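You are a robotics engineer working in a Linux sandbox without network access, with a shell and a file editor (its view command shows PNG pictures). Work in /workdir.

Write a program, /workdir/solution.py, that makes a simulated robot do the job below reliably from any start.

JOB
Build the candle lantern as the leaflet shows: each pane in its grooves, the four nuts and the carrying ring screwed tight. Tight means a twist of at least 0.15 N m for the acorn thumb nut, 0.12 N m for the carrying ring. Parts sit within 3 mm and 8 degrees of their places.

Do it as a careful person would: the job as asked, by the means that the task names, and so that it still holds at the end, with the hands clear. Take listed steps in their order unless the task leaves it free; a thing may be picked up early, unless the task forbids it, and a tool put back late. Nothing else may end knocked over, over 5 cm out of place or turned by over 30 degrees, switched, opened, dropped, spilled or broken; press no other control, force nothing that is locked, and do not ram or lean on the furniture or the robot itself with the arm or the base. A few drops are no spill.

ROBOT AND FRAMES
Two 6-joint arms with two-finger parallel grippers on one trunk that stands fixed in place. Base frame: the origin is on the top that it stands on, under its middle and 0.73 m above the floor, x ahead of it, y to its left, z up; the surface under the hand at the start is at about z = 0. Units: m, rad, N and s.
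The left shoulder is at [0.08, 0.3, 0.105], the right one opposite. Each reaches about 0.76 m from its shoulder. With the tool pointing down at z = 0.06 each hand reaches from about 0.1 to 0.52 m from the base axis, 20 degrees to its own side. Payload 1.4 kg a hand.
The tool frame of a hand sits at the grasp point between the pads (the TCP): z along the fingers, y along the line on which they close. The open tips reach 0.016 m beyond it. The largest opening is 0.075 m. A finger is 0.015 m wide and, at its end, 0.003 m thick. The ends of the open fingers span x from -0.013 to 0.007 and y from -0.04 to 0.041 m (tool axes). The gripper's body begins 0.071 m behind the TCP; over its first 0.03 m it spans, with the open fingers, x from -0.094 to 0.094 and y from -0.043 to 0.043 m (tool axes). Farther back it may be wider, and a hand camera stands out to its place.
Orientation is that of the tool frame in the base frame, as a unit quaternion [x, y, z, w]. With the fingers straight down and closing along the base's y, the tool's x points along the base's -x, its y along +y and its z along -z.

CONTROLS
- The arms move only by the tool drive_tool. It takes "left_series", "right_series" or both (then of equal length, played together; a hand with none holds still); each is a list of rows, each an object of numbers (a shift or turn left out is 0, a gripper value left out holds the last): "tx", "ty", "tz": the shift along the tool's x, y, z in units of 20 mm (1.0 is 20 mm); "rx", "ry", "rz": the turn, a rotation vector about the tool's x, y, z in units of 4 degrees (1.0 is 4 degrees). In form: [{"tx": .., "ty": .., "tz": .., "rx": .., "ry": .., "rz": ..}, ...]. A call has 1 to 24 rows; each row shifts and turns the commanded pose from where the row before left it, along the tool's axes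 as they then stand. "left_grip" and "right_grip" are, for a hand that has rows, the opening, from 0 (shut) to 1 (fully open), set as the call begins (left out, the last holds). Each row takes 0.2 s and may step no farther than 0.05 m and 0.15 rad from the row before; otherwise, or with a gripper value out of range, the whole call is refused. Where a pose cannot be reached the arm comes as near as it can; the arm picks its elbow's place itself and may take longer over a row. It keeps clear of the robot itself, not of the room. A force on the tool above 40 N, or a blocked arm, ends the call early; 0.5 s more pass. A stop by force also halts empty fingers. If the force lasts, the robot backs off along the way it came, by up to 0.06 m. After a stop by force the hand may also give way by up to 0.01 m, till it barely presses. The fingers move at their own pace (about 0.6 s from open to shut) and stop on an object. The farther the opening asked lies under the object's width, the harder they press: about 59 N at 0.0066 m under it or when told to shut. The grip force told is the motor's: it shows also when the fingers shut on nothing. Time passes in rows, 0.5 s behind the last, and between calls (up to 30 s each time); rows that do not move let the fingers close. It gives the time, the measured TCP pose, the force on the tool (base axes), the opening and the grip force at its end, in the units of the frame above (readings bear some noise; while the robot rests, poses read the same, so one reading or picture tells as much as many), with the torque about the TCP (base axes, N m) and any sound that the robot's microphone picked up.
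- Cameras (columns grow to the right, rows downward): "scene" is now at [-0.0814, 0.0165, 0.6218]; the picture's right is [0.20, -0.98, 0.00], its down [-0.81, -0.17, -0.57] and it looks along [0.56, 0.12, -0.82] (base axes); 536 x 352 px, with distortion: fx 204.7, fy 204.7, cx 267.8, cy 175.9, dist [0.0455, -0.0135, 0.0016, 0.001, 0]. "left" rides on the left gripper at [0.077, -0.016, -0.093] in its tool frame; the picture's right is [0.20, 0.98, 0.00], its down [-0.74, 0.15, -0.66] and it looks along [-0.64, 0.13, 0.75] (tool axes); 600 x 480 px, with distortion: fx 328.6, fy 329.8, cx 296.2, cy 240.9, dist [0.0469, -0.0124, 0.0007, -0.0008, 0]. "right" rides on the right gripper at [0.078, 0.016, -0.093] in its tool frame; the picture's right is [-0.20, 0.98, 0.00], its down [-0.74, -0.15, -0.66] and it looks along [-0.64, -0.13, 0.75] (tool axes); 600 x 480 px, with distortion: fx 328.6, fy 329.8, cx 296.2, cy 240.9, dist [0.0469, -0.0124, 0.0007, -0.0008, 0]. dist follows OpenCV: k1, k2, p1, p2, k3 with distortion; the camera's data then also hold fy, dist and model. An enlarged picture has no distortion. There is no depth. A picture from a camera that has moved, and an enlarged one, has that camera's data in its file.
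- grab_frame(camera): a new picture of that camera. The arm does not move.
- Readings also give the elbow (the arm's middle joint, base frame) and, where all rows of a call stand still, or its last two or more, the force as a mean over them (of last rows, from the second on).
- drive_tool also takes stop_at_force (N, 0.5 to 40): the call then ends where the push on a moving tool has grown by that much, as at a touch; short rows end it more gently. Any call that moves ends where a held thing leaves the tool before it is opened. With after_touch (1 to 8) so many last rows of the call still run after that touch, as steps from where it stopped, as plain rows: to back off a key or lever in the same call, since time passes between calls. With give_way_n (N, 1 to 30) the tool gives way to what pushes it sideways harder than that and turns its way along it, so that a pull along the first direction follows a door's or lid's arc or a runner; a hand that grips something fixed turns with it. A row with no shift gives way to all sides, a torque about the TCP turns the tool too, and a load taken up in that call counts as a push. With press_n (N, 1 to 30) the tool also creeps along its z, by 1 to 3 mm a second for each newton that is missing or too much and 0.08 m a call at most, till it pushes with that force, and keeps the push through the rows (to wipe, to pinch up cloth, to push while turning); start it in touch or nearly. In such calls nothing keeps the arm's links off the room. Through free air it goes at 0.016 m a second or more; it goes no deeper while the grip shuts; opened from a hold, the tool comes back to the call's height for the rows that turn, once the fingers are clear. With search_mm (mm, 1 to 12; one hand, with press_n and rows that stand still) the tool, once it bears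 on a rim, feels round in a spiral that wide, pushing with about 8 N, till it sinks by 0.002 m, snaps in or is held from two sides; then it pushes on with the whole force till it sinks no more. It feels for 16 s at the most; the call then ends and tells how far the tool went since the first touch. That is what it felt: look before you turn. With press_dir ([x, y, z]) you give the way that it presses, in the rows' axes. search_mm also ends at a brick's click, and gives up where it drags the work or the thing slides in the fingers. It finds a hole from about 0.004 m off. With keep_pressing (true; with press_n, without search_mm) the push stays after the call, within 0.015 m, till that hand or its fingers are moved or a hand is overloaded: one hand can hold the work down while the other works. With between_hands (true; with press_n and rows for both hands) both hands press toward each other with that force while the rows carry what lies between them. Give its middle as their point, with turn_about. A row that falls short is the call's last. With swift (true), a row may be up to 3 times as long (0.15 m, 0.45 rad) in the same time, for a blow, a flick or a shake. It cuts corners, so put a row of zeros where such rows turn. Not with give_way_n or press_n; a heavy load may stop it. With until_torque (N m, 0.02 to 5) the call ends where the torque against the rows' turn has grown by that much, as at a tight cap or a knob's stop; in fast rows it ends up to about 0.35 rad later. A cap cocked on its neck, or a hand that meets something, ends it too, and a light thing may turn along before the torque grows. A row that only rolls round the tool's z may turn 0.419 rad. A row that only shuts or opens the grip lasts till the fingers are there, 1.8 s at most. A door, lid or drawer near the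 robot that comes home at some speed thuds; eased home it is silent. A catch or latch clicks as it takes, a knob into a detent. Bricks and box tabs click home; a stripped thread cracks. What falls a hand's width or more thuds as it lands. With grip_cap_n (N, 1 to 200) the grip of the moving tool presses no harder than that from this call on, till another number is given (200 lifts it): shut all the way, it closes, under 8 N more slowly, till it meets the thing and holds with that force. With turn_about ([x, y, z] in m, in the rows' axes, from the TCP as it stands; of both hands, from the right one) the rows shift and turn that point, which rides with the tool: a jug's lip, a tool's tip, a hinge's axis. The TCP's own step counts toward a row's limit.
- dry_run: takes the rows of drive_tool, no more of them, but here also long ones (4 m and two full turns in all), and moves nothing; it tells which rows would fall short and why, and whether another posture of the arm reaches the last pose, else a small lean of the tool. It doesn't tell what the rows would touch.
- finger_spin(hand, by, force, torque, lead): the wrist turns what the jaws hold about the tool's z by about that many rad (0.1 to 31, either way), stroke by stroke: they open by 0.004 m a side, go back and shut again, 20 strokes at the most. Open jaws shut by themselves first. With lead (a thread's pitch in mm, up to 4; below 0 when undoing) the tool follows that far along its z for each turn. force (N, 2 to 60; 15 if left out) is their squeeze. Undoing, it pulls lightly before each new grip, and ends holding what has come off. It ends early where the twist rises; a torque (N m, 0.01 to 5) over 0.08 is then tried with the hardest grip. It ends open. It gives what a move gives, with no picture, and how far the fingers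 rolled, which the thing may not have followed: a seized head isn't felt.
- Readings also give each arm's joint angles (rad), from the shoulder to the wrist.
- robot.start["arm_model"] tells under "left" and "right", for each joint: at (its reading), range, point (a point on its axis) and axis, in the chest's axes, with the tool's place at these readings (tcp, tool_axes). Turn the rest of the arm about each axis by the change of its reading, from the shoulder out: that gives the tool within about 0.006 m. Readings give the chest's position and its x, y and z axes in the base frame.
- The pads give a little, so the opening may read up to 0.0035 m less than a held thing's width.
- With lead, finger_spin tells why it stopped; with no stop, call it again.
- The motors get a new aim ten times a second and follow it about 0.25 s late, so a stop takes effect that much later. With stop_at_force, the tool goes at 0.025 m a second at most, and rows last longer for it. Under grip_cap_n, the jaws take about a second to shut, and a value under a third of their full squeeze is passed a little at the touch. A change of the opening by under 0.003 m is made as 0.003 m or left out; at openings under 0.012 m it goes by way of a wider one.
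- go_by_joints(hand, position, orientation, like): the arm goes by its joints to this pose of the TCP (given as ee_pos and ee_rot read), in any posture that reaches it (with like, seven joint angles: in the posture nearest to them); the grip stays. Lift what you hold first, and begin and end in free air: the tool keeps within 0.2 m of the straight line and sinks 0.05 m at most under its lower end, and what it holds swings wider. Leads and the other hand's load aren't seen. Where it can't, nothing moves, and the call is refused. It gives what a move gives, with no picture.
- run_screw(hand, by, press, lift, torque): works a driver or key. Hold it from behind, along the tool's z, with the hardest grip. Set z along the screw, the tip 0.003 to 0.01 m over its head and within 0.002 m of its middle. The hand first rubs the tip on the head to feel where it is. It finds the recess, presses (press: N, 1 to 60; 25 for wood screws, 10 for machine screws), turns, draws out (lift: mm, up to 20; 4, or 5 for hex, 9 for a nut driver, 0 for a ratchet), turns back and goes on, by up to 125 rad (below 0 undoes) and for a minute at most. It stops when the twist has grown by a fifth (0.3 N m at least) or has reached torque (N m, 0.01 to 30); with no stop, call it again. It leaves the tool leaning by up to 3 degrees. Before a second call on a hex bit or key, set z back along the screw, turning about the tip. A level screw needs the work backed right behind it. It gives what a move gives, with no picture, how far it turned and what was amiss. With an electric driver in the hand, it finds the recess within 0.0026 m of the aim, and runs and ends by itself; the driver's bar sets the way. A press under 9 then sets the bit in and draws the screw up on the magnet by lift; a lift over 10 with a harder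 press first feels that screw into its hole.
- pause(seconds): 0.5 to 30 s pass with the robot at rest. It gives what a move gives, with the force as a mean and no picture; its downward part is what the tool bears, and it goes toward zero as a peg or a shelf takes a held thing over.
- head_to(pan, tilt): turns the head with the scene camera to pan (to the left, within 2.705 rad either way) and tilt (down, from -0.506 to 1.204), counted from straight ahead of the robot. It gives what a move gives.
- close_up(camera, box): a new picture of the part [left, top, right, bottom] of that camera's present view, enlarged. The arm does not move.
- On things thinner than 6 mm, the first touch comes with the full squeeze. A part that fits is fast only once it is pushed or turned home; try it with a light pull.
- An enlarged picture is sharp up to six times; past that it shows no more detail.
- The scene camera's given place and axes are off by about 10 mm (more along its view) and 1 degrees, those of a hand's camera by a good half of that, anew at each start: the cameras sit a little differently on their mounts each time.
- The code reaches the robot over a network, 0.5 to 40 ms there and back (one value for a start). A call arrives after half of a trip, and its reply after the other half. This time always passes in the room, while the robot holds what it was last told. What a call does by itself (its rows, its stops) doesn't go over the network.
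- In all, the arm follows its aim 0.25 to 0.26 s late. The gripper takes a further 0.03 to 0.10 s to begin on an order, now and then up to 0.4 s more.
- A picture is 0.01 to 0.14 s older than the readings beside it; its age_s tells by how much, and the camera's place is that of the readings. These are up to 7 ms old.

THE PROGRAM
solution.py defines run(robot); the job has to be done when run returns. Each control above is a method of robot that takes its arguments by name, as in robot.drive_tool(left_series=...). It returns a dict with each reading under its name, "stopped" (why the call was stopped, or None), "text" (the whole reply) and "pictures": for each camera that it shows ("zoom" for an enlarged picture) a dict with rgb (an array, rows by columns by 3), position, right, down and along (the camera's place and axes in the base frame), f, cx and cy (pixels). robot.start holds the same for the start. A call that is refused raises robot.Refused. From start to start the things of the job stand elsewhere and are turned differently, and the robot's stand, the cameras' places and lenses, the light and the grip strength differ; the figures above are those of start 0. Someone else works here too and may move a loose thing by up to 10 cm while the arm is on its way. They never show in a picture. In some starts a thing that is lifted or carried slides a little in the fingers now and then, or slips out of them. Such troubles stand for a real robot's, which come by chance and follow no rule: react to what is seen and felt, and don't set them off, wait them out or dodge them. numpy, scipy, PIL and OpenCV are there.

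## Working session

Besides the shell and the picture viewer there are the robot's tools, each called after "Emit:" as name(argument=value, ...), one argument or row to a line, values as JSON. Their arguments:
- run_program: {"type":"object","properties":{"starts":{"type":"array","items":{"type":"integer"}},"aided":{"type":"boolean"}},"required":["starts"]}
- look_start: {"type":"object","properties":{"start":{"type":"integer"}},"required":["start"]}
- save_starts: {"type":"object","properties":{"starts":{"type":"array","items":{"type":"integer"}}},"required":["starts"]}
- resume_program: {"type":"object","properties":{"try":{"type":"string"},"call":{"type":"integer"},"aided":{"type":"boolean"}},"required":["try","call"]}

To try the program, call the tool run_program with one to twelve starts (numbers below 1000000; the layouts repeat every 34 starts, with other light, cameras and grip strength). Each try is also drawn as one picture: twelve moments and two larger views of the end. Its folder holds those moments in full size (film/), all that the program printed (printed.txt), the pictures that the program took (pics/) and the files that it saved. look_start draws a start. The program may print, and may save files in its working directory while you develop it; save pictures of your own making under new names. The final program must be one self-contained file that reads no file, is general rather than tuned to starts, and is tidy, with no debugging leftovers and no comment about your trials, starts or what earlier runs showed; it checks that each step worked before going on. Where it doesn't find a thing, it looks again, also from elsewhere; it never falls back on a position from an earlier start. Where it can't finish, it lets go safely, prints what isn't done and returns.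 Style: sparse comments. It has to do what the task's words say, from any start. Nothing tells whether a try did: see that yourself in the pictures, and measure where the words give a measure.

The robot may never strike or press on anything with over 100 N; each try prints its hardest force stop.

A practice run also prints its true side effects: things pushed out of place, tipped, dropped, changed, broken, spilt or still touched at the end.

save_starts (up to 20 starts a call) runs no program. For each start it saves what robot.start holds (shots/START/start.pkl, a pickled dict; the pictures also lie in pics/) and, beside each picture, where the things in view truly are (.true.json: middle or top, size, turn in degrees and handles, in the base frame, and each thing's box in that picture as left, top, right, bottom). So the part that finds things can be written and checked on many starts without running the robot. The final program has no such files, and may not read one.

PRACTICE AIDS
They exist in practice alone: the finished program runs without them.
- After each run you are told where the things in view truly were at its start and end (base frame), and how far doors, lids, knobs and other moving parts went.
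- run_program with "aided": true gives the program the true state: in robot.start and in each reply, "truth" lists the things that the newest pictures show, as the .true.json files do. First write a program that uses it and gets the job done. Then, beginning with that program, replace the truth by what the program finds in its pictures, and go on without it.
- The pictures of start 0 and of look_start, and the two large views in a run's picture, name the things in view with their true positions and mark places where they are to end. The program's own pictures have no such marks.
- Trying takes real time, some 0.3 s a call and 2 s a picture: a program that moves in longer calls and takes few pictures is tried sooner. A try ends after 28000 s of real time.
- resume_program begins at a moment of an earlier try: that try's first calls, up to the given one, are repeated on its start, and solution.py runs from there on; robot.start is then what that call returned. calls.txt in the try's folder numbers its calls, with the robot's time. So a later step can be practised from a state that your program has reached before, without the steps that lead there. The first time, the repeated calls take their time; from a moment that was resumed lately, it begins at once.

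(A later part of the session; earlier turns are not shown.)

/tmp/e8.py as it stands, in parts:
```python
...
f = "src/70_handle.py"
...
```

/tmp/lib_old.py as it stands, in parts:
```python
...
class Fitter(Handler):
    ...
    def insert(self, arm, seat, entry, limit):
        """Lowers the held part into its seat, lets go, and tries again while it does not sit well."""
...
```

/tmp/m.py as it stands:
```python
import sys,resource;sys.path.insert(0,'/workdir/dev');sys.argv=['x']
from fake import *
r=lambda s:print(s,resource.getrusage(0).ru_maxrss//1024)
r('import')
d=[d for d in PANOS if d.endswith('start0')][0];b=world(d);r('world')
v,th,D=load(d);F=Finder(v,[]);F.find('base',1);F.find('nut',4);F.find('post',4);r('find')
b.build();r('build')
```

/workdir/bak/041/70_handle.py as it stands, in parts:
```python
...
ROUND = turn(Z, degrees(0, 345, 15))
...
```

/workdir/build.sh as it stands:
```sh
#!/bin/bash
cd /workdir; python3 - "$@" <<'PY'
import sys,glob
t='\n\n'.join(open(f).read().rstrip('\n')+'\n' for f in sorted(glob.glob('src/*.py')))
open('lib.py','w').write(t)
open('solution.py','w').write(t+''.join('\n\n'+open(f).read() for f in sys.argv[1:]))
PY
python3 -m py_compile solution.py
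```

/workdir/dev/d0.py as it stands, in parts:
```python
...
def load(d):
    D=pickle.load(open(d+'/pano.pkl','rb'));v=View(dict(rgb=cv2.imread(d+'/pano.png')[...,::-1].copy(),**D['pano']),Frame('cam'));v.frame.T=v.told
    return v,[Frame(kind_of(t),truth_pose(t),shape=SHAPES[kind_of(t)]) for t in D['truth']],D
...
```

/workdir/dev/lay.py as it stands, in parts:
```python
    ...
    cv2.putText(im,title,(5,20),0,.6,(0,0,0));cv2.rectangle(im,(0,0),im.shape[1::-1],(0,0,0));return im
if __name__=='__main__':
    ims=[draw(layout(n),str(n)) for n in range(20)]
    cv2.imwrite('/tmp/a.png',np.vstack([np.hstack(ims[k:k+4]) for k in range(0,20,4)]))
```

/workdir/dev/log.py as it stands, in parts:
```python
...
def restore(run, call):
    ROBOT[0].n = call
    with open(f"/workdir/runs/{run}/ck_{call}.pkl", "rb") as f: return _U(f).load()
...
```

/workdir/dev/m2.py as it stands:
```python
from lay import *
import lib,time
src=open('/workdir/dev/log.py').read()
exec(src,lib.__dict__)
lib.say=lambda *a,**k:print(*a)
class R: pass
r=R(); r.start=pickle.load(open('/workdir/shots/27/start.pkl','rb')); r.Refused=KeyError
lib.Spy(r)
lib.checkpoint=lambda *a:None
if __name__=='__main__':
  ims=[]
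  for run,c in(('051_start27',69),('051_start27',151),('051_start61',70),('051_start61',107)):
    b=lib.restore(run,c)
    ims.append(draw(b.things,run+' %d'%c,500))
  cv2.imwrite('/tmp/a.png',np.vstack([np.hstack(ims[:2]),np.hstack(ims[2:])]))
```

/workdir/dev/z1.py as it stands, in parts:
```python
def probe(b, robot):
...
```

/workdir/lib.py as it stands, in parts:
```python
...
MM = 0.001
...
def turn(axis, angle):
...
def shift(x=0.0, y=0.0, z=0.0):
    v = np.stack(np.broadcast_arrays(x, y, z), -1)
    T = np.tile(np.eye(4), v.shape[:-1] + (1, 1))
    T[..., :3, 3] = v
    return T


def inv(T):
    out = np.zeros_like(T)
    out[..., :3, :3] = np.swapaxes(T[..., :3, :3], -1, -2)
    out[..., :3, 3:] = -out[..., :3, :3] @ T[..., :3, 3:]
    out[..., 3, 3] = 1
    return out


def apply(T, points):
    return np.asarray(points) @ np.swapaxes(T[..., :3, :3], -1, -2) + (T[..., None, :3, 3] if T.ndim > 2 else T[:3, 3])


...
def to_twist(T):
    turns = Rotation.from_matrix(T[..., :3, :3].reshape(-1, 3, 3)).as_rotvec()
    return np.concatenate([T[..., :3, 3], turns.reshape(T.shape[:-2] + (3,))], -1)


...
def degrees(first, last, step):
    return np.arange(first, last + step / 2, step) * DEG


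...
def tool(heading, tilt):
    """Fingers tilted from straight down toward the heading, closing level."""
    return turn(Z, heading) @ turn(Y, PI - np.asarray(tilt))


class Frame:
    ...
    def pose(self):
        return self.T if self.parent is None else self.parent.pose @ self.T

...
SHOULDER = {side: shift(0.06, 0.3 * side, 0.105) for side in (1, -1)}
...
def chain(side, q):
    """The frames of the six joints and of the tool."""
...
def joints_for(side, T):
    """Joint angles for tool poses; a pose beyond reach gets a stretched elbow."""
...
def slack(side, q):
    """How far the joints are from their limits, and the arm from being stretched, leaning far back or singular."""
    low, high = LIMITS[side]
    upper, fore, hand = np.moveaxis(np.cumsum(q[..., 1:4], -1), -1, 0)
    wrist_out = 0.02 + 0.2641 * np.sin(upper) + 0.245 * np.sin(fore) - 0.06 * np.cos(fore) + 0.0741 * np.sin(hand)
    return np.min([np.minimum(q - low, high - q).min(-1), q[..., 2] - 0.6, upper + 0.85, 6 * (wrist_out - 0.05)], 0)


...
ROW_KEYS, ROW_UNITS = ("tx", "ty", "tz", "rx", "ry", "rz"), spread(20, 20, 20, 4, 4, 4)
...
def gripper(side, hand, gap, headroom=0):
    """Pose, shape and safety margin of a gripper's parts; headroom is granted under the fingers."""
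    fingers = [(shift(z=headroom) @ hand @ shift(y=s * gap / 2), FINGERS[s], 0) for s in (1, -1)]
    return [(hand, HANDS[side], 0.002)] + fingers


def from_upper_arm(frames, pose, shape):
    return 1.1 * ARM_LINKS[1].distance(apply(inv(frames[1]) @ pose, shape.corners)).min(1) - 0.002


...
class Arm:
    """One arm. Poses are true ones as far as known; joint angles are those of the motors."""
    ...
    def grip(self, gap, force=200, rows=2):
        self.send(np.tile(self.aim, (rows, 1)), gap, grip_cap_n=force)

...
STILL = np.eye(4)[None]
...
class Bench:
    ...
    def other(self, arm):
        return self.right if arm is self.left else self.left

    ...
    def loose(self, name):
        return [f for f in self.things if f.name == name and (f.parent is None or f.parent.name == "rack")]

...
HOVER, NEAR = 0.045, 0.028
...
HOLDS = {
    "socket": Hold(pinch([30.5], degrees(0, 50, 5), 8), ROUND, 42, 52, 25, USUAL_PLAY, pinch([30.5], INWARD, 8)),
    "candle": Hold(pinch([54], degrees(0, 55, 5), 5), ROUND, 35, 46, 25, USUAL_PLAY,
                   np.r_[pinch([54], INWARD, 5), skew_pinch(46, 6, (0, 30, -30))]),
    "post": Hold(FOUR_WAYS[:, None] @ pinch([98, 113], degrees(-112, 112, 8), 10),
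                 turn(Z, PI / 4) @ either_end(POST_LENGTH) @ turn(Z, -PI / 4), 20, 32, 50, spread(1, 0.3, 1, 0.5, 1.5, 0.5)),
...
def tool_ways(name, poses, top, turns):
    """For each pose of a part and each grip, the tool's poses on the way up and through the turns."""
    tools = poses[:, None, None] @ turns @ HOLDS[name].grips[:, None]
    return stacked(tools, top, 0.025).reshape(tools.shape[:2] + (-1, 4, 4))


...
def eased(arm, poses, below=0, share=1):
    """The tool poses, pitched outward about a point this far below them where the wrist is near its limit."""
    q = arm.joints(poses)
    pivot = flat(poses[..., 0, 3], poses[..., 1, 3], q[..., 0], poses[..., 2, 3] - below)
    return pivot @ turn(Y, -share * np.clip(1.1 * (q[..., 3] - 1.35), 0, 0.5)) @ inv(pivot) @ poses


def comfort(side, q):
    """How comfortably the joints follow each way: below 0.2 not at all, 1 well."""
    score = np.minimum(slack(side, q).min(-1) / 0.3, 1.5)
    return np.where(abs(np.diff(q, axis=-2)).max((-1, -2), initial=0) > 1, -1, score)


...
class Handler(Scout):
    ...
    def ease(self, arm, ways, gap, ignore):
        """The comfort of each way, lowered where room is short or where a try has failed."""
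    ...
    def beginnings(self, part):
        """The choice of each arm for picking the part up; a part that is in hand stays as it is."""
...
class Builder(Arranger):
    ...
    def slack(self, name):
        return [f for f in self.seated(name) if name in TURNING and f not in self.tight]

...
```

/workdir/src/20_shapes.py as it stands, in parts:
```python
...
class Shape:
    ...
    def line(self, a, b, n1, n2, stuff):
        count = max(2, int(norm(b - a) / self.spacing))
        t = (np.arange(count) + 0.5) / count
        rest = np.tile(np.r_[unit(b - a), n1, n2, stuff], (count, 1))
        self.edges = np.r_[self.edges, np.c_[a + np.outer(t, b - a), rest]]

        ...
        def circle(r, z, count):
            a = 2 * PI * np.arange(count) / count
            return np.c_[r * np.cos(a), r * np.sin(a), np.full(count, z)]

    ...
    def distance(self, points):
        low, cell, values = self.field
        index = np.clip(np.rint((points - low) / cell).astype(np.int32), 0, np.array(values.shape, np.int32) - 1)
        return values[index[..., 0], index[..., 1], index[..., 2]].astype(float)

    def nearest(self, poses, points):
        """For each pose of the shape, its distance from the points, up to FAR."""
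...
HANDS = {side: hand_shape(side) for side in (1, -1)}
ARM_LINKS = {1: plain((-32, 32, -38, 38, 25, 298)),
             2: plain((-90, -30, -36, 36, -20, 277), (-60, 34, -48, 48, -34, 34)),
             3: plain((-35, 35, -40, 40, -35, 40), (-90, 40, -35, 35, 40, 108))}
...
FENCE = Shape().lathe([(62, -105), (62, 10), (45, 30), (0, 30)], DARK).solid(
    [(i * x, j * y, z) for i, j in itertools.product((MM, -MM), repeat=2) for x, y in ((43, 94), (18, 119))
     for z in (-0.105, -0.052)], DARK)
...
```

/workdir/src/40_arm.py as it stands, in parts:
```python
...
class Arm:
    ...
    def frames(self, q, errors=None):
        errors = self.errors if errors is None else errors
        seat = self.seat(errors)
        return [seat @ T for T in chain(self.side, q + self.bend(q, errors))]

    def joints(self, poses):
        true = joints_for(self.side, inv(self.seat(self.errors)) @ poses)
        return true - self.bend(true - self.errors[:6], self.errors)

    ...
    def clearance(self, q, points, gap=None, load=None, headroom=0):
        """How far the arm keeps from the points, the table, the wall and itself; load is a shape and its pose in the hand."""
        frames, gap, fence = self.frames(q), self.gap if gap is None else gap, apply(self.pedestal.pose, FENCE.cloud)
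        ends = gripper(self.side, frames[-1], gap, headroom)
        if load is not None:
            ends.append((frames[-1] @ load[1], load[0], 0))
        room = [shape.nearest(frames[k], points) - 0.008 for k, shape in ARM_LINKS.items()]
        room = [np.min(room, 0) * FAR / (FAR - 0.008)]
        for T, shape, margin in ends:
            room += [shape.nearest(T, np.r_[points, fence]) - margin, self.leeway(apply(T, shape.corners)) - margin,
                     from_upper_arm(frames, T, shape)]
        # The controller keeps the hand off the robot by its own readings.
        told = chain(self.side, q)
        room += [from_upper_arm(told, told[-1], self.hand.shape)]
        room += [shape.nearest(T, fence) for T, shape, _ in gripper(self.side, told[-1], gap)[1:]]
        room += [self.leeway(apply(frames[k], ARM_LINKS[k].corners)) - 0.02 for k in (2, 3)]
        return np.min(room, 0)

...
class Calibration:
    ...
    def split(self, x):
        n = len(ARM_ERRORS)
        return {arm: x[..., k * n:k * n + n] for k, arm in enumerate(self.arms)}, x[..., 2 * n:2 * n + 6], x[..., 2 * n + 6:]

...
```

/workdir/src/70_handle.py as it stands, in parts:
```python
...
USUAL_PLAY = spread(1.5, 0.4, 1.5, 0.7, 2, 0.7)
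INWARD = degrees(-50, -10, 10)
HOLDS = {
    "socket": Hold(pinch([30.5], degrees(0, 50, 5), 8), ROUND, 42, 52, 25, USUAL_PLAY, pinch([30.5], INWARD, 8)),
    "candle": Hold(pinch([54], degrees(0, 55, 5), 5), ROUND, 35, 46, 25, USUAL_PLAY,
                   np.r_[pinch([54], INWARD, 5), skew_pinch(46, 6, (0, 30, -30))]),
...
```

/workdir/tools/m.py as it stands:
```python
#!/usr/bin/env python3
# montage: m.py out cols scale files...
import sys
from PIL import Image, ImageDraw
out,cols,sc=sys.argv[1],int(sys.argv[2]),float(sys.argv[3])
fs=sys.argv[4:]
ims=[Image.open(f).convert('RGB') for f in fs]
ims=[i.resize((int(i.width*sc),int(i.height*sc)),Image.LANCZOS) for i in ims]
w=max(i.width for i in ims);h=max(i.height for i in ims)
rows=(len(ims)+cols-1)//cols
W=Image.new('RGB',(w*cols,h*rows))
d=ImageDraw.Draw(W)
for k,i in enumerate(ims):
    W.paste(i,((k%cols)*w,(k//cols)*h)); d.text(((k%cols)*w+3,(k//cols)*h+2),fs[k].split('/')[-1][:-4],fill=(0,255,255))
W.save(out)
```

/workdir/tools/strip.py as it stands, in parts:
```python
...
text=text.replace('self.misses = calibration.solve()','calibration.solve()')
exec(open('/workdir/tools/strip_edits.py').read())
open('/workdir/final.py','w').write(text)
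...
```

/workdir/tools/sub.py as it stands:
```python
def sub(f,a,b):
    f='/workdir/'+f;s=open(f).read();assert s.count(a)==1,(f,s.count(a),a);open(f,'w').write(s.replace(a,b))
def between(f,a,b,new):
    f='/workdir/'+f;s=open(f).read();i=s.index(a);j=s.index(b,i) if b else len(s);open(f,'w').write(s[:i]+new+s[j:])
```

```bash
cd /workdir; pkill -f dev/fake.py; cat > dev/p10.py <<'E'
@guarded
def run(robot):
    arm = Arm(robot, "left", 1); rng = np.random.default_rng(int(robot.start["left_ee_pos"][0] * 1e4) + int(robot.start["left_ee_pos"][2] * 1e5))
    arm.grip(0.046)
    here = chain(1, arm.aim)[-1]; out = []
    n = 40000
    T = shift(*rng.uniform((0.13, 0.27, 0.05), (0.175, 0.33, 0.13), (n, 3)).T) @ turn(Y, rng.uniform(-0.45, 0.2, n)) @ turn(X, rng.uniform(-0.25, 0.25, n)) @ tool(0, 0) @ turn(Z, rng.uniform(-2, 2, n))
    q = joints_for(1, T); ok = slack(1, q) > 0.04; T, q = T[ok], q[ok]
    fr = chain(1, q); fence = apply(SHOULDER[1], FENCE.cloud)
    room = np.min([from_upper_arm(fr, fr[-1], HANDS[1])] + [s.nearest(P, fence) for P, s, _ in gripper(1, fr[-1], 0.046)], 0)
    T, q = T[(room > -0.006) & (room < 0.016)], q[(room > -0.006) & (room < 0.016)]
    for k in range(150):
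        way = [here, shift(0.09) @ T[k], T[k]]
        rows = [dict(zip(ROW_KEYS, (to_twist(inv(a) @ b) / ROW_UNITS).tolist())) for a, b in zip(way, way[1:])]
        out.append((q[k], robot.r.dry_run(left_series=rows)["text"]))
    pickle.dump(out, open("probe.pkl", "wb"))
    print(len(T), out[0][1][:300])
E
./build.sh dev/log.py dev/p10.py
```

```text
(no output)
```

Emit:
run_program(
  starts=[31,65,99,0],
)

```text
start 31: the program ran to its end; ended at 5 s after 151 calls; force stops 0; side effects: none; picture: runs/053_start31/film.png
truly, at the start (base frame, m): lantern base middle [0.157, -0.12, 0.079], turned -86.0 degrees; candle socket middle [0.159, 0.039, 0.018], turned 151.0 degrees; wax candle middle [0.142, 0.302, 0.032], turned -106.0 degrees; grooved corner post middle [0.313, 0.251, 0.01], turned -78.0 degrees; amber pane middle [0.411, -0.188, 0.067], turned -91.0 degrees; grooved corner post middle [0.324, 0.318, 0.01], turned -95.0 degrees; amber pane middle [0.459, -0.189, 0.067], turned -91.0 degrees; grooved corner post middle [0.333, 0.369, 0.01], turned -92.0 degrees; amber pane middle [0.495, -0.19, 0.067], turned -91.0 degrees; grooved corner post middle [0.278, 0.462, 0.01], turned -94.0 degrees; amber pane middle [0.537, -0.191, 0.067], turned -91.0 degrees; lantern roof middle [0.462, 0.087, 0.037], turned -90.0 degrees; acorn thumb nut middle [0.38, -0.295, 0.015], turned -156.0 degrees; acorn thumb nut middle [0.291, 0.17, 0.015], turned -178.0 degrees; acorn thumb nut middle [0.31, 0.121, 0.015], turned -82.0 degrees; acorn thumb nut middle [0.277, -0.105, 0.015], turned -59.0 degrees
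truly, at the end (base frame, m): lantern base middle [0.157, -0.12, 0.079], turned -86.0 degrees; candle socket middle [0.159, 0.039, 0.018], turned 151.0 degrees; wax candle middle [0.142, 0.302, 0.032], turned -106.0 degrees; grooved corner post middle [0.313, 0.251, 0.01], turned -78.0 degrees; amber pane middle [0.411, -0.188, 0.067], turned -91.0 degrees; grooved corner post middle [0.324, 0.318, 0.01], turned -95.0 degrees; amber pane middle [0.459, -0.189, 0.067], turned -91.0 degrees; grooved corner post middle [0.333, 0.369, 0.01], turned -92.0 degrees; amber pane middle [0.495, -0.19, 0.067], turned -91.0 degrees; grooved corner post middle [0.278, 0.462, 0.01], turned -94.0 degrees; amber pane middle [0.537, -0.191, 0.067], turned -91.0 degrees; lantern roof middle [0.462, 0.087, 0.037], turned -90.0 degrees; acorn thumb nut middle [0.38, -0.295, 0.015], turned -156.0 degrees; acorn thumb nut middle [0.291, 0.17, 0.015], turned -178.0 degrees; acorn thumb nut middle [0.31, 0.121, 0.015], turned -82.0 degrees; acorn thumb nut middle [0.277, -0.105, 0.015], turned -59.0 degrees
10967 every row is in reach

start 65: the program ran to its end; ended at 5 s after 151 calls; force stops 0; side effects: none; picture: runs/053_start65/film.png
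truly, at the start (base frame, m): lantern base middle [0.157, -0.12, 0.079], turned -86.0 degrees; candle socket middle [0.159, 0.039, 0.018], turned 151.0 degrees; wax candle middle [0.142, 0.302, 0.032], turned -106.0 degrees; grooved corner post middle [0.313, 0.251, 0.01], turned -78.0 degrees; amber pane middle [0.411, -0.188, 0.067], turned -91.0 degrees; grooved corner post middle [0.324, 0.318, 0.01], turned -95.0 degrees; amber pane middle [0.459, -0.189, 0.067], turned -91.0 degrees; grooved corner post middle [0.333, 0.369, 0.01], turned -92.0 degrees; amber pane middle [0.495, -0.19, 0.067], turned -91.0 degrees; grooved corner post middle [0.278, 0.462, 0.01], turned -94.0 degrees; amber pane middle [0.537, -0.191, 0.067], turned -91.0 degrees; lantern roof middle [0.462, 0.087, 0.037], turned -90.0 degrees; acorn thumb nut middle [0.38, -0.295, 0.015], turned -156.0 degrees; acorn thumb nut middle [0.291, 0.17, 0.015], turned -178.0 degrees; acorn thumb nut middle [0.31, 0.121, 0.015], turned -82.0 degrees; acorn thumb nut middle [0.277, -0.105, 0.015], turned -59.0 degrees
truly, at the end (base frame, m): lantern base middle [0.157, -0.12, 0.079], turned -86.0 degrees; candle socket middle [0.159, 0.039, 0.018], turned 151.0 degrees; wax candle middle [0.142, 0.302, 0.032], turned -106.0 degrees; grooved corner post middle [0.313, 0.251, 0.01], turned -78.0 degrees; amber pane middle [0.411, -0.188, 0.067], turned -91.0 degrees; grooved corner post middle [0.324, 0.318, 0.01], turned -95.0 degrees; amber pane middle [0.459, -0.189, 0.067], turned -91.0 degrees; grooved corner post middle [0.333, 0.369, 0.01], turned -92.0 degrees; amber pane middle [0.495, -0.19, 0.067], turned -91.0 degrees; grooved corner post middle [0.278, 0.462, 0.01], turned -94.0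 degrees; amber pane middle [0.537, -0.191, 0.067], turned -91.0 degrees; lantern roof middle [0.462, 0.087, 0.037], turned -90.0 degrees; acorn thumb nut middle [0.38, -0.295, 0.015], turned -156.0 degrees; acorn thumb nut middle [0.291, 0.17, 0.015], turned -178.0 degrees; acorn thumb nut middle [0.31, 0.121, 0.015], turned -82.0 degrees; acorn thumb nut middle [0.277, -0.105, 0.015], turned -59.0 degrees
11062 every row is in reach

start 99: the program ran to its end; ended at 3 s after 151 calls; force stops 0; side effects: none; picture: runs/053_start99/film.png
truly, at the start (base frame, m): lantern base middle [0.157, -0.12, 0.079], turned -86.0 degrees; candle socket middle [0.159, 0.039, 0.018], turned 151.0 degrees; wax candle middle [0.142, 0.302, 0.032], turned -106.0 degrees; grooved corner post middle [0.313, 0.251, 0.01], turned -78.0 degrees; amber pane middle [0.411, -0.188, 0.067], turned -91.0 degrees; grooved corner post middle [0.324, 0.318, 0.01], turned -95.0 degrees; amber pane middle [0.459, -0.189, 0.067], turned -91.0 degrees; grooved corner post middle [0.333, 0.369, 0.01], turned -92.0 degrees; amber pane middle [0.495, -0.19, 0.067], turned -91.0 degrees; grooved corner post middle [0.278, 0.462, 0.01], turned -94.0 degrees; amber pane middle [0.537, -0.191, 0.067], turned -91.0 degrees; lantern roof middle [0.462, 0.087, 0.037], turned -90.0 degrees; acorn thumb nut middle [0.38, -0.295, 0.015], turned -156.0 degrees; acorn thumb nut middle [0.291, 0.17, 0.015], turned -178.0 degrees; acorn thumb nut middle [0.31, 0.121, 0.015], turned -82.0 degrees; acorn thumb nut middle [0.277, -0.105, 0.015], turned -59.0 degrees
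truly, at the end (base frame, m): lantern base middle [0.157, -0.12, 0.079], turned -86.0 degrees; candle socket middle [0.159, 0.039, 0.018], turned 151.0 degrees; wax candle middle [0.142, 0.302, 0.032], turned -106.0 degrees; grooved corner post middle [0.313, 0.251, 0.01], turned -78.0 degrees; amber pane middle [0.411, -0.188, 0.067], turned -91.0 degrees; grooved corner post middle [0.324, 0.318, 0.01], turned -95.0 degrees; amber pane middle [0.459, -0.189, 0.067], turned -91.0 degrees; grooved corner post middle [0.333, 0.369, 0.01], turned -92.0 degrees; amber pane middle [0.495, -0.19, 0.067], turned -91.0 degrees; grooved corner post middle [0.278, 0.462, 0.01], turned -94.0 degrees; amber pane middle [0.537, -0.191, 0.067], turned -91.0 degrees; lantern roof middle [0.462, 0.087, 0.037], turned -90.0 degrees; acorn thumb nut middle [0.38, -0.295, 0.015], turned -156.0 degrees; acorn thumb nut middle [0.291, 0.17, 0.015], turned -178.0 degrees; acorn thumb nut middle [0.31, 0.121, 0.015], turned -82.0 degrees; acorn thumb nut middle [0.277, -0.105, 0.015], turned -59.0 degrees
11137 every row is in reach

start 0: the program ran to its end; ended at 3 s after 151 calls; force stops 0; side effects: none; picture: runs/053_start0/film.png
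truly, at the start (base frame, m): lantern base middle [0.246, 0.109, 0.079], turned 95.0 degrees; candle socket middle [0.496, 0.198, 0.018], turned -89.0 degrees; wax candle middle [0.359, 0.291, 0.032], turned 129.0 degrees; grooved corner post middle [0.248, 0.288, 0.01], turned -66.0 degrees; amber pane middle [0.182, -0.125, 0.067], turned -104.0 degrees; grooved corner post middle [0.449, 0.373, 0.01], turned -59.0 degrees; amber pane middle [0.228, -0.137, 0.067], turned -104.0 degrees; grooved corner post middle [0.239, 0.398, 0.01], turned -110.0 degrees; amber pane middle [0.264, -0.145, 0.067], turned -104.0 degrees; grooved corner post middle [0.235, 0.554, 0.01], turned -99.0 degrees; amber pane middle [0.304, -0.156, 0.067], turned -104.0 degrees; lantern roof middle [0.513, 0.001, 0.037], turned 63.0 degrees; acorn thumb nut middle [0.091, 0.071, 0.015], turned 15.0 degrees; acorn thumb nut middle [0.25, -0.008, 0.015], turned -25.0 degrees; acorn thumb nut middle [0.384, 0.226, 0.015], turned -138.0 degrees; acorn thumb nut middle [0.363, 0.055, 0.015], turned -9.0 degrees
truly, at the end (base frame, m): lantern base middle [0.246, 0.109, 0.079], turned 95.0 degrees; candle socket middle [0.496, 0.198, 0.018], turned -89.0 degrees; wax candle middle [0.359, 0.291, 0.032], turned 129.0 degrees; grooved corner post middle [0.248, 0.288, 0.01], turned -66.0 degrees; amber pane middle [0.182, -0.125, 0.067], turned -104.0 degrees; grooved corner post middle [0.449, 0.373, 0.01], turned -59.0 degrees; amber pane middle [0.228, -0.137, 0.067], turned -104.0 degrees; grooved corner post middle [0.239, 0.398, 0.01], turned -110.0 degrees; amber pane middle [0.264, -0.145, 0.067], turned -104.0 degrees; grooved corner post middle [0.235, 0.554, 0.01], turned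 -99.0 degrees; amber pane middle [0.304, -0.156, 0.067], turned -104.0 degrees; lantern roof middle [0.513, 0.001, 0.037], turned 63.0 degrees; acorn thumb nut middle [0.091, 0.071, 0.015], turned 15.0 degrees; acorn thumb nut middle [0.25, -0.008, 0.015], turned -25.0 degrees; acorn thumb nut middle [0.384, 0.226, 0.015], turned -138.0 degrees; acorn thumb nut middle [0.363, 0.055, 0.015], turned -9.0 degrees
10838 left hand would fall short: row 2 (row 2: the arm would meet the robot's body; short by 0.024 m and 0.0 rad; no clear posture reaches the last pose from here; it does with the tool turned by [-0.227, 0.122, -0.052] rad about the base axes)
```

```bash
cd /workdir; cat > dev/m5.py <<'E'
from lay import *
import glob,collections,re
D=[x for f in glob.glob('/workdir/runs/053_*/probe.pkl') for x in pickle.load(open(f,'rb'))]
print(len(D),collections.Counter(re.sub(r'[\d.]+','#',t)[:200] for _,t in D).most_common(6))
q=np.array([d[0] for d in D]);bad=np.array(["robot's body" in t for _,t in D]);other=np.array(["short" in t and "robot's body" not in t for _,t in D])
fr=chain(1,q);fence=apply(SHOULDER[1],FENCE.cloud);G=gripper(1,fr[-1],.046)
ua=lambda P,s:ARM_LINKS[1].distance(apply(inv(fr[1])@P,s.cloud)).min(1)
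F=dict(hand_ua=(from_upper_arm(fr,fr[-1],HANDS[1])+.002)/1.1,hand_ua_cloud=ua(fr[-1],HANDS[1]),fin_ua=np.minimum(ua(*G[1][:2]),ua(*G[2][:2])),l3_ua=ua(fr[3],ARM_LINKS[3]),hand_f=G[0][1].nearest(G[0][0],fence),fin_f=np.minimum(G[1][1].nearest(G[1][0],fence),G[2][1].nearest(G[2][0],fence)))
print(bad.sum(),other.sum())
if __name__=='__main__':
  import itertools
  im=np.full((900,1350,3),255,np.uint8)
  for k,(a,b) in enumerate((('hand_ua','fin_f'),('hand_ua_cloud','fin_f'),('fin_ua','fin_f'),('l3_ua','fin_f'),('hand_f','fin_f'),('hand_ua','q6'))):
    ox,oy=k%3*450,k//3*450;F['q6']=q[:,5]*.008+.01
    px=lambda u,v:(int(ox+100+u*12000),int(oy+340-v*12000))
    for g in range(-5,26,5):cv2.line(im,px(g*MM,-.008),px(g*MM,.026),(220,220,220) if g else (0,0,0));cv2.line(im,px(-.008,g*MM),px(.026,g*MM),(220,220,220) if g else (0,0,0))
    for u,v,c in zip(F[a],F[b],bad):cv2.circle(im,px(u,v),2,(0,0,255) if c else (0,160,0),-1)
    cv2.putText(im,'x '+a+'  y '+b,(ox+110,oy+18),0,.55,(0,0,0))
  cv2.imwrite('/tmp/a.png',im)
E
python3 dev/m5.py; grep -n -A22 "^def finger_shape" src/20_shapes.py
```

```text
600 [('every row is in reach', 401), ("left hand would fall short: row # (row #: the arm would meet the robot's body; short by # m and # rad; no clear posture reaches the last pose from here)", 69), ("left hand would fall short: row # (row #: the arm would meet the robot's body; short by # m and # rad; no clear posture reaches the last pose from here; it does with the tool turned by [-#, #, -#] rad", 51), ("left hand would fall short: row # (row #: the arm would meet the robot's body; short by # m and # rad; no clear posture reaches the last pose from here; it does with the tool turned by [-#, #, #] rad ", 47), ("left hand would fall short: row # (row #: the arm would meet the robot's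 body; short by # m and # rad; no clear posture reaches the last pose from here; it does with the tool turned by [#, #, #] rad a", 12), ("left hand would fall short: row # (row #: the arm would meet the robot's body; short by # m and # rad; no clear posture reaches the last pose from here; it does with the tool turned by [#, #, -#] rad ", 9)]
199 0
196:def finger_shape(side):
197-    """The pad lies at y = 0. Each level gives z, the x of the two edges and the thickness."""
198-    levels = np.array([(16, 4.8, -5.8, 2.3), (14, 5.7, -7.8, 2.6), (6, 5.9, -15.3, 3.9), (-12, 6.1, -28.6, 6.8),
199-                       (-24, 6.3, -36.6, 11.4), (-55, 6.3, -90, 28), (-71, 6.3, -95, 28)]) * MM
200-    s = Shape(0.0015)
201-    for pair in zip(levels, levels[1:]):
202-        s.solid([(x, side * (y + 0.00033), z) for z, *xs, thick in pair for x in xs for y in (0, thick)], DARK)
203-    z, lengthwise = s.edges[:, 2], abs(s.edges[:, 5]) > 0.3
204-    s.edges = s.edges[(lengthwise | (z > 0.0159)) & (z > -0.023)]
205-    return s
206-
207-
208-def plain(*boxes):
209-    s = Shape()
210-    for box in boxes:
211-        s.box(*(np.array(box).reshape(3, 2) * MM), DARK, outline=False)
212-    return s
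213-
214-
215-def strut(s, a, b, half):
216-    corners = [np.add(end, d) for end in (a, b) for d in itertools.product((-half, half), repeat=3)]
217-    return s.solid(corners, DARK, outline=False)
218-
```

View /tmp/a.png

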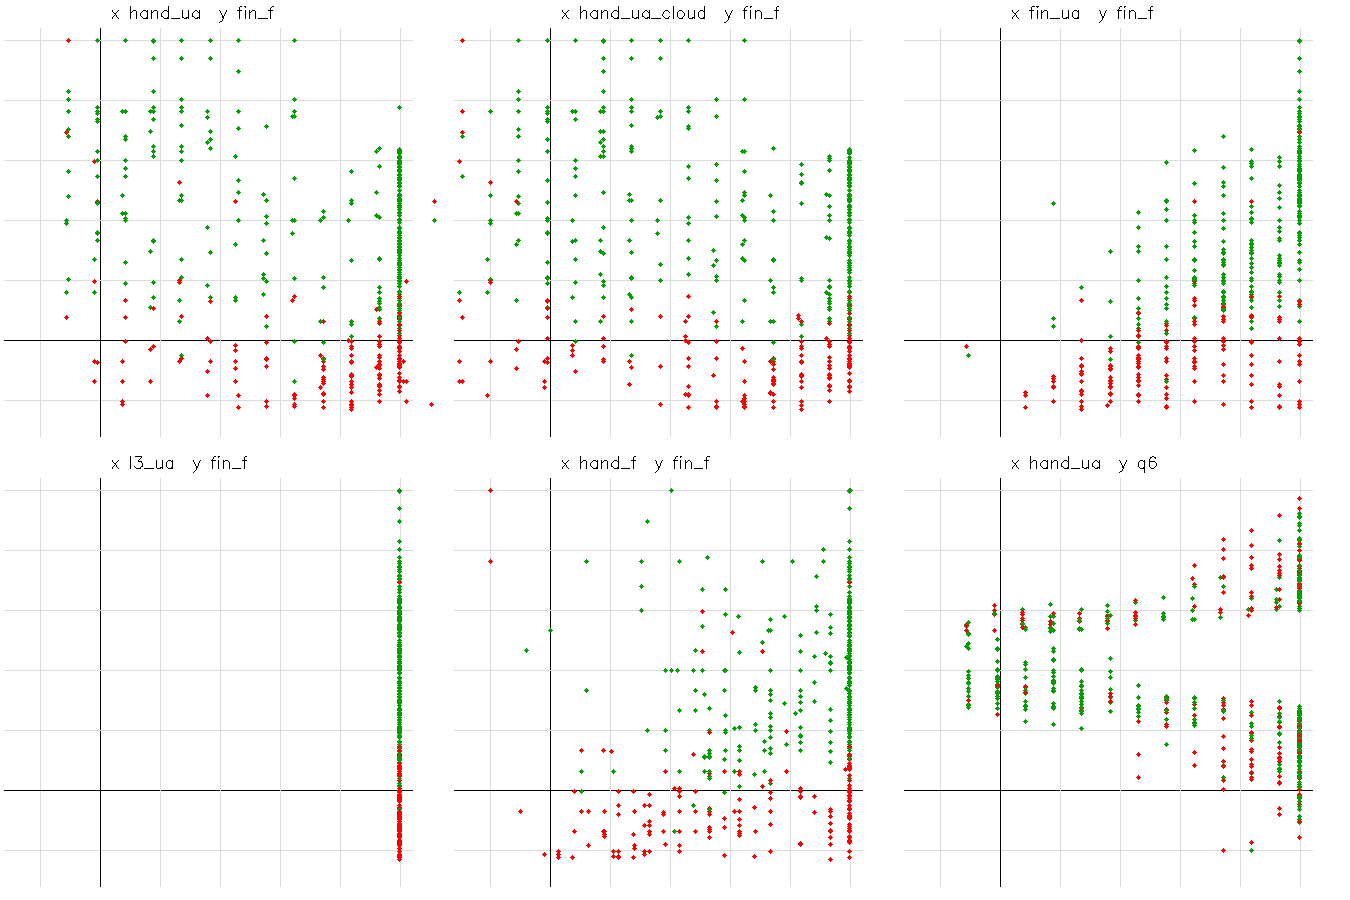

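```bash
cd /workdir; grep -n -A16 "def quality" src/30_vision.py; cat > /tmp/e.py <<'E'
import sys,re;sys.path.insert(0,'/workdir/tools')
from sub import *
sub('src/40_arm.py','''        room += [from_upper_arm(told, told[-1], self.hand.shape)]
        room += [shape.nearest(T, fence) for T, shape, _ in gripper(self.side, told[-1], gap)[1:]]
''','''        room += [from_upper_arm(told, told[-1], self.hand.shape) + 0.004]
        room += [1.15 * shape.nearest(T, fence) - 0.0035 for T, shape, _ in gripper(self.side, told[-1], gap)[1:]]
''')
E
python3 /tmp/e.py; ./build.sh; ls runs/052_start{65,99}/ck*; cat > dev/m6.py <<'E'
from m2 import *
import glob
for run,c in(('051_start31',149),('052_start31',203),('052_start99',183),('052_start65',0)):
    c=c or sorted(int(f.split('_')[-1][:-4]) for f in glob.glob(f'/workdir/runs/{run}/ck_*'))[1]
    b=lib.restore(run,c);p=b.loose('candle')[0];arm=b.left;hold=HOLDS['candle'];print(run,p.T[:2,3]*1000,b.beginnings(p)[0].ease.max())
    poses=p.pose@hold.symmetry;W=tool_ways('candle',poses,HOVER,STILL);W[:,:,-1]=eased(arm,W[:,:,-1]);W=W.reshape(-1,*W.shape[2:])
    q=arm.joints(W);c=comfort(1,q);fence=apply(SHOULDER[1],FENCE.cloud);rows=[]
    for k in np.flatnonzero(c>.15):
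        fr=chain(1,q[k]);ft=arm.frames(q[k])
        ff=np.min([s.nearest(T,fence) for T,s,_ in gripper(1,fr[-1],hold.gap)[1:]],0)
        e=b.ease(arm,W[k][None],hold.gap,[p])[0]
        rows.append((e+.001*ff.min()*1000,'g%d e%.2f c%.2f q6 %.2f'%(k%len(hold.grips),e,c[k],q[k,0,5]),(ff*1000).round(),(from_upper_arm(fr,fr[-1],HANDS[1])*1000).round(),(from_upper_arm(ft,ft[-1],HANDS[1])*1000).round()))
    for r in sorted(rows,key=lambda r:-r[0])[:6]:print('  ',*r[1:])
E
python3 dev/m6.py
```

```text
270:    def quality(self, *bodies, view=None):
271-        """The share of the expected outline that the pictures show."""
272-        some = [t for t in self.traces if t.body in bodies and view in (None, t.view)]
273-        return sum(t.agreement().sum() for t in some) / (sum((t.agreement() | ~t.faint).sum() for t in some) + 4)
274-
275-    def doubt(self, body, other, point):
276-        """The level direction in which a point of the body is least certain relative to the other, and by how much."""
277-        blocks = []
278-        for f in self.frames:
279-            a = f.pose[:2, :3] * (body.under(f) - other.under(f))
280-            blocks.append(np.c_[a, np.cross(apply(inv(f.pose), point), a)])
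281-        values, vectors = np.linalg.eigh(np.hstack(blocks) @ self.covariance @ np.hstack(blocks).T)
282-        return np.sqrt(values[1]), np.r_[vectors[:, 1], 0]
283-
284-    def information(self, view, *bodies):
285-        """What the view tells about the pose of its camera relative to the bodies."""
286-        A = np.zeros((6, 6))
runs/052_start65/ck_115.pkl
runs/052_start65/ck_142.pkl
runs/052_start65/ck_196.pkl
runs/052_start65/ck_247.pkl
runs/052_start65/ck_68.pkl
runs/052_start99/ck_157.pkl
runs/052_start99/ck_183.pkl
runs/052_start99/ck_313.pkl
runs/052_start99/ck_373.pkl
runs/052_start99/ck_69.pkl
051_start31 [143.57 299.71] 0.0
   g15 e0.00 c0.18 q6 0.62 [-7. -3. -2.] [11. 21. 24.] [18. 21. 21.]
   g22 e0.00 c0.16 q6 -0.13 [-7. -8. -7.] [ -2.   0. -13.] [ 6.  6. -7.]
   g0 e0.00 c0.18 q6 0.94 [-8. -8. -4.] [13. 13. 21.] [13. 16. 24.]
   g16 e0.00 c0.18 q6 0.92 [-8. -8. -4.] [ 8. 11. 16.] [11. 11. 18.]
   g15 e0.00 c0.17 q6 -0.56 [-8. -8. -4.] [11. 16. 21.] [18. 21. 24.]
   g1 e0.00 c0.17 q6 -0.79 [-9. -7. -4.] [11. 13. 24.] [13. 18. 25.]
052_start31 [143.47 299.72] 0.0
   g15 e0.00 c0.20 q6 -0.44 [-3. -3. -3.] [21. 25. 25.] [24. 25. 25.]
   g15 e0.00 c0.18 q6 0.62 [-7. -3. -2.] [11. 21. 24.] [18. 21. 21.]
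   g22 e0.00 c0.16 q6 -0.13 [-7. -7. -7.] [ -2.  -2. -13.] [ 6.  6. -7.]
   g0 e0.00 c0.18 q6 0.94 [-8. -8. -4.] [13. 13. 21.] [13. 16. 24.]
   g15 e0.00 c0.17 q6 -0.56 [-8. -8. -4.] [ 8. 16. 21.] [18. 21. 24.]
   g1 e0.00 c0.17 q6 -0.79 [-9. -7. -3.] [11. 13. 24.] [13. 16. 25.]
052_start99 [143.66 298.6 ] 0.08134934539132439
   g16 e0.08 c0.33 q6 -0.27 [4. 4. 4.] [0. 0. 0.] [8. 6. 8.]
   g0 e0.06 c0.42 q6 -0.34 [4. 4. 3.] [6. 6. 6.] [16. 16. 16.]
   g15 e0.00 c0.19 q6 0.62 [-6. -3. -2.] [11. 21. 25.] [18. 21. 21.]
   g15 e0.00 c0.18 q6 -0.57 [-7. -7. -4.] [11. 16. 21.] [18. 21. 25.]
   g22 e0.00 c0.19 q6 -0.14 [-7. -8. -7.] [  0.   0. -15.] [ 6.  6. -7.]
   g30 e0.00 c0.16 q6 -0.61 [-8. -7. -7.] [ 13.  -5. -23.] [ 21.   3. -18.]
052_start65 [143.6  300.45] 0.05857715280157672
   g0 e0.06 c0.42 q6 -0.34 [4. 3. 3.] [6. 6. 6.] [16. 16. 16.]
   g15 e0.00 c0.19 q6 0.62 [-6. -3. -2.] [11. 21. 25.] [16. 21. 21.]
   g22 e0.00 c0.18 q6 -0.13 [-7. -8. -7.] [  0.   0. -15.] [  6.   6. -10.]
   g15 e0.00 c0.18 q6 -0.57 [-8. -8. -4.] [11. 16. 21.] [16. 21. 25.]
   g1 e0.00 c0.17 q6 -0.80 [-9. -7. -4.] [11. 13. 24.] [16. 18. 25.]
   g0 e0.00 c0.19 q6 0.94 [-9. -8. -4.] [13. 16. 24.] [16. 18. 25.]
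```

```bash
cd /workdir; grep -n "^ROUND" src/*.py; cat > /tmp/e.py <<'E'
import sys,re;sys.path.insert(0,'/workdir/tools')
from sub import *
sub('src/70_handle.py','''INWARD = degrees(-50, -10, 10)
''','''INWARD = degrees(-50, -10, 10)
ANY_TURN = turn(Z, degrees(0, 354, 6))
''')
sub('src/70_handle.py','''degrees(0, 55, 5), 5), ROUND, 35''','''degrees(0, 55, 5), 5), ANY_TURN, 35''')
E
python3 /tmp/e.py; ./build.sh; sed -i 's/^    for r in sorted(rows.*/    for r in sorted(rows,key=lambda r:-r[0])[:7]:print("  ",*r[1:])/; s/rows.append((e+/T=W[k,-1]@arm.camera.frame.T;P=cloud_of([p]);P=P[P[:,2]>.03];q0=arm.q;arm.update(q[k,-1]);eye=arm.camera.frame.pose[:3,3];vis=np.mean((Solids([f for f in b.bodies() if f is not p]).cast(eye,P)[0]>norm(P-eye)-.002)\&arm.camera.sees(P));arm.update(q0)\n        rows.append((e+/; s/,(ff\*1000).round(),/,"vis%.2f"%vis,(ff*1000).round(),/' dev/m6.py; time python3 dev/m6.py
```

```text
src/50_detect.py:10:ROUND = turn(Z, degrees(0, 345, 15))
051_start31 [143.57 299.71] 0.042409431162214274
   g1 e0.04 c0.47 q6 -0.30 vis0.00 [3. 5. 5.] [-2. -2. -2.] [6. 6. 6.]
   g15 e0.00 c0.19 q6 0.60 vis0.97 [-6. -2. -2.] [13. 21. 23.] [18. 18. 18.]
   g2 e0.00 c0.18 q6 -0.52 vis0.00 [-7. -5. -1.] [13. 18. 24.] [16. 18. 25.]
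   g15 e0.00 c0.19 q6 -0.49 vis1.00 [-7. -6. -4.] [16. 24. 25.] [18. 25. 25.]
   g15 e0.00 c0.18 q6 -0.54 vis0.99 [-7. -7. -4.] [11. 18. 24.] [18. 24. 25.]
   g24 e0.00 c0.19 q6 -0.14 vis0.75 [-7. -7. -7.] [-15. -33. -23.] [-15. -31. -20.]
   g15 e0.00 c0.17 q6 0.65 vis0.96 [-8. -5. -2.] [ 8. 18. 24.] [18. 21. 24.]
052_start31 [143.47 299.72] 0.04230425419839014
   g1 e0.04 c0.47 q6 -0.30 vis0.00 [3. 5. 5.] [-2. -2. -2.] [6. 6. 6.]
   g15 e0.00 c0.20 q6 -0.44 vis1.00 [-3. -3. -3.] [21. 25. 25.] [24. 25. 25.]
   g15 e0.00 c0.20 q6 0.55 vis0.94 [-3. -2. -2.] [16. 16. 16.] [10. 10. 10.]
   g15 e0.00 c0.19 q6 0.60 vis0.97 [-6. -2. -2.] [13. 21. 23.] [18. 18. 18.]
   g2 e0.00 c0.18 q6 -0.52 vis0.00 [-7. -5. -1.] [13. 18. 24.] [13. 18. 25.]
   g15 e0.00 c0.19 q6 -0.49 vis1.00 [-7. -6. -4.] [16. 24. 25.] [18. 25. 25.]
   g15 e0.00 c0.17 q6 -0.54 vis0.99 [-7. -7. -4.] [11. 18. 24.] [18. 24. 25.]
052_start99 [143.66 298.6 ] 0.08134934539132439
   g16 e0.08 c0.33 q6 -0.27 vis0.63 [4. 4. 4.] [0. 0. 0.] [8. 6. 8.]
   g1 e0.07 c0.48 q6 -0.30 vis0.00 [5. 5. 6.] [-2. -2. -2.] [8. 8. 8.]
   g0 e0.06 c0.42 q6 -0.34 vis0.06 [4. 4. 3.] [6. 6. 6.] [16. 16. 16.]
   g15 e0.00 c0.19 q6 0.65 vis0.96 [-6. -3. -2.] [ 8. 18. 24.] [18. 21. 25.]
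   g2 e0.00 c0.20 q6 -0.53 vis0.00 [-7. -3. -0.] [13. 18. 25.] [16. 21. 25.]
   g23 e0.00 c0.17 q6 0.03 vis0.86 [-6. -6. -7.] [-15. -20. -20.] [-13. -15. -15.]
   g24 e0.00 c0.19 q6 0.22 vis0.77 [-7. -7. -7.] [-18. -31. -23.] [-15. -33. -20.]
052_start65 [143.6  300.45] 0.05857715280157672
   g0 e0.06 c0.42 q6 -0.34 vis0.06 [4. 3. 3.] [6. 6. 6.] [16. 16. 16.]
   g1 e0.04 c0.47 q6 -0.30 vis0.00 [3. 5. 6.] [-2. -2. -2.] [8. 8. 8.]
   g15 e0.00 c0.20 q6 0.60 vis0.97 [-6. -2. -2.] [13. 23. 23.] [18. 18. 18.]
   g15 e0.00 c0.18 q6 0.65 vis0.96 [-6. -4. -2.] [ 8. 18. 24.] [16. 21. 25.]
   g2 e0.00 c0.19 q6 -0.53 vis0.00 [-7. -5. -0.] [13. 18. 25.] [16. 21. 25.]
   g15 e0.00 c0.20 q6 -0.50 vis1.00 [-7. -6. -3.] [16. 24. 25.] [21. 25. 25.]
   g15 e0.00 c0.18 q6 -0.54 vis0.99 [-7. -7. -4.] [11. 18. 24.] [16. 24. 25.]
real	0m7.079s
user	0m7.001s
sys	0m0.064s
```

```bash
cd /workdir; python3 tools/m.py /tmp/a.png 3 0.7 runs/052_start31/L0486_locate.jpg runs/052_start99/L0484_locate.jpg runs/052_start99/L0430_locate.jpg runs/052_start31/pics/205_*.png runs/052_start31/pics/243_*.png runs/052_start99/pics/222_*.png 2>&1 | tail -3; sed -n '/^class Fit/,/def quality/p' src/30_vision.py
```

```text
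    fp = builtins.open(filename, "rb")
FileNotFoundError: [Errno 2] No such file or directory: 'runs/052_start99/pics/222_*.png'
class Fit:
    """Moves the free frames so that the bodies' outlines match the views.

    groups: lists of bodies that are searched for together; free: {frame: its standard deviations or twists};
    searches: how widely to search in each try, as long as the match is poor.
    """

    def __init__(self, views, groups, free, others=(), searches=(1, 1, 2.5, 0.5, 1.5, 0.5)):
        self.frames = list(free)
        self.scales = block_diag(*(s if s.ndim > 1 else np.diag(s) for s in free.values()))
        self.before = [f.T for f in self.frames]
        self.x, self.traces = np.zeros(len(self.scales)), []
        results = []
        for k, scale in enumerate(searches):
            if k % 2 == 0:
                self.move(0 * self.x)
            self.descend(views, groups, others, scale, np.random.default_rng(k))
            qualities = [self.quality(*g) for g in groups]
            results.append((np.mean(qualities) - 0.002 * self.x @ self.x, self.x, self.traces, self.covariance))
            if min(qualities) > 0.84:
                break
        _, x, self.traces, self.covariance = max(results, key=lambda result: result[0])
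        self.move(x)

    def descend(self, views, groups, others, scale, rng):
        bodies = [b for g in groups for b in g]
        blockers = [f for f in others if f not in bodies]
        for round_, width in enumerate((4, 4, 3, 2.5, 2.5)):
            if round_ in (0, 2):
                solids = Solids(bodies + blockers, blockers)
                self.traces = [t for t in (Trace(v, b, solids) for v in views for b in bodies) if len(t.uv) > 3]
            middles = {}
            for view, group in itertools.product(views, groups) if round_ == 0 else ():
                some = [t for t in self.traces if t.view is view and t.body in group]
                if sum(len(t.uv) for t in some) > 12:
                    middles.update(zip(some, rough_offsets(some, self.frames, scale * self.scales, rng)))
            for t in self.traces:
                t.match(middles.get(t, 0), width)
            for tolerance in (30, 8, 3) if middles else (width, 2):
                self.solve(tolerance)

    def solve(self, tolerance):
        A, b = np.eye(len(self.x)), -self.x
        for t in self.traces:
            J = t.jacobian(self.frames) @ self.scales / t.sigma[:, None]
            weighted = J.T * t.weight(tolerance)
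            A, b = A + weighted @ J, b + weighted @ t.miss()
        self.covariance = self.scales @ np.linalg.inv(A) @ self.scales.T
        self.move(self.x + np.linalg.solve(A, b))

    def move(self, x):
        self.x = x
        for f, T, twist in zip(self.frames, self.before, (self.scales @ x).reshape(-1, 6)):
            f.T = T @ from_twist(twist)
        for t in self.traces:
            t.project()

    def undo(self, *frames):
        for f, T in zip(self.frames, self.before):
            if f in frames or not frames:
                f.T = T

    def quality(self, *bodies, view=None):
```

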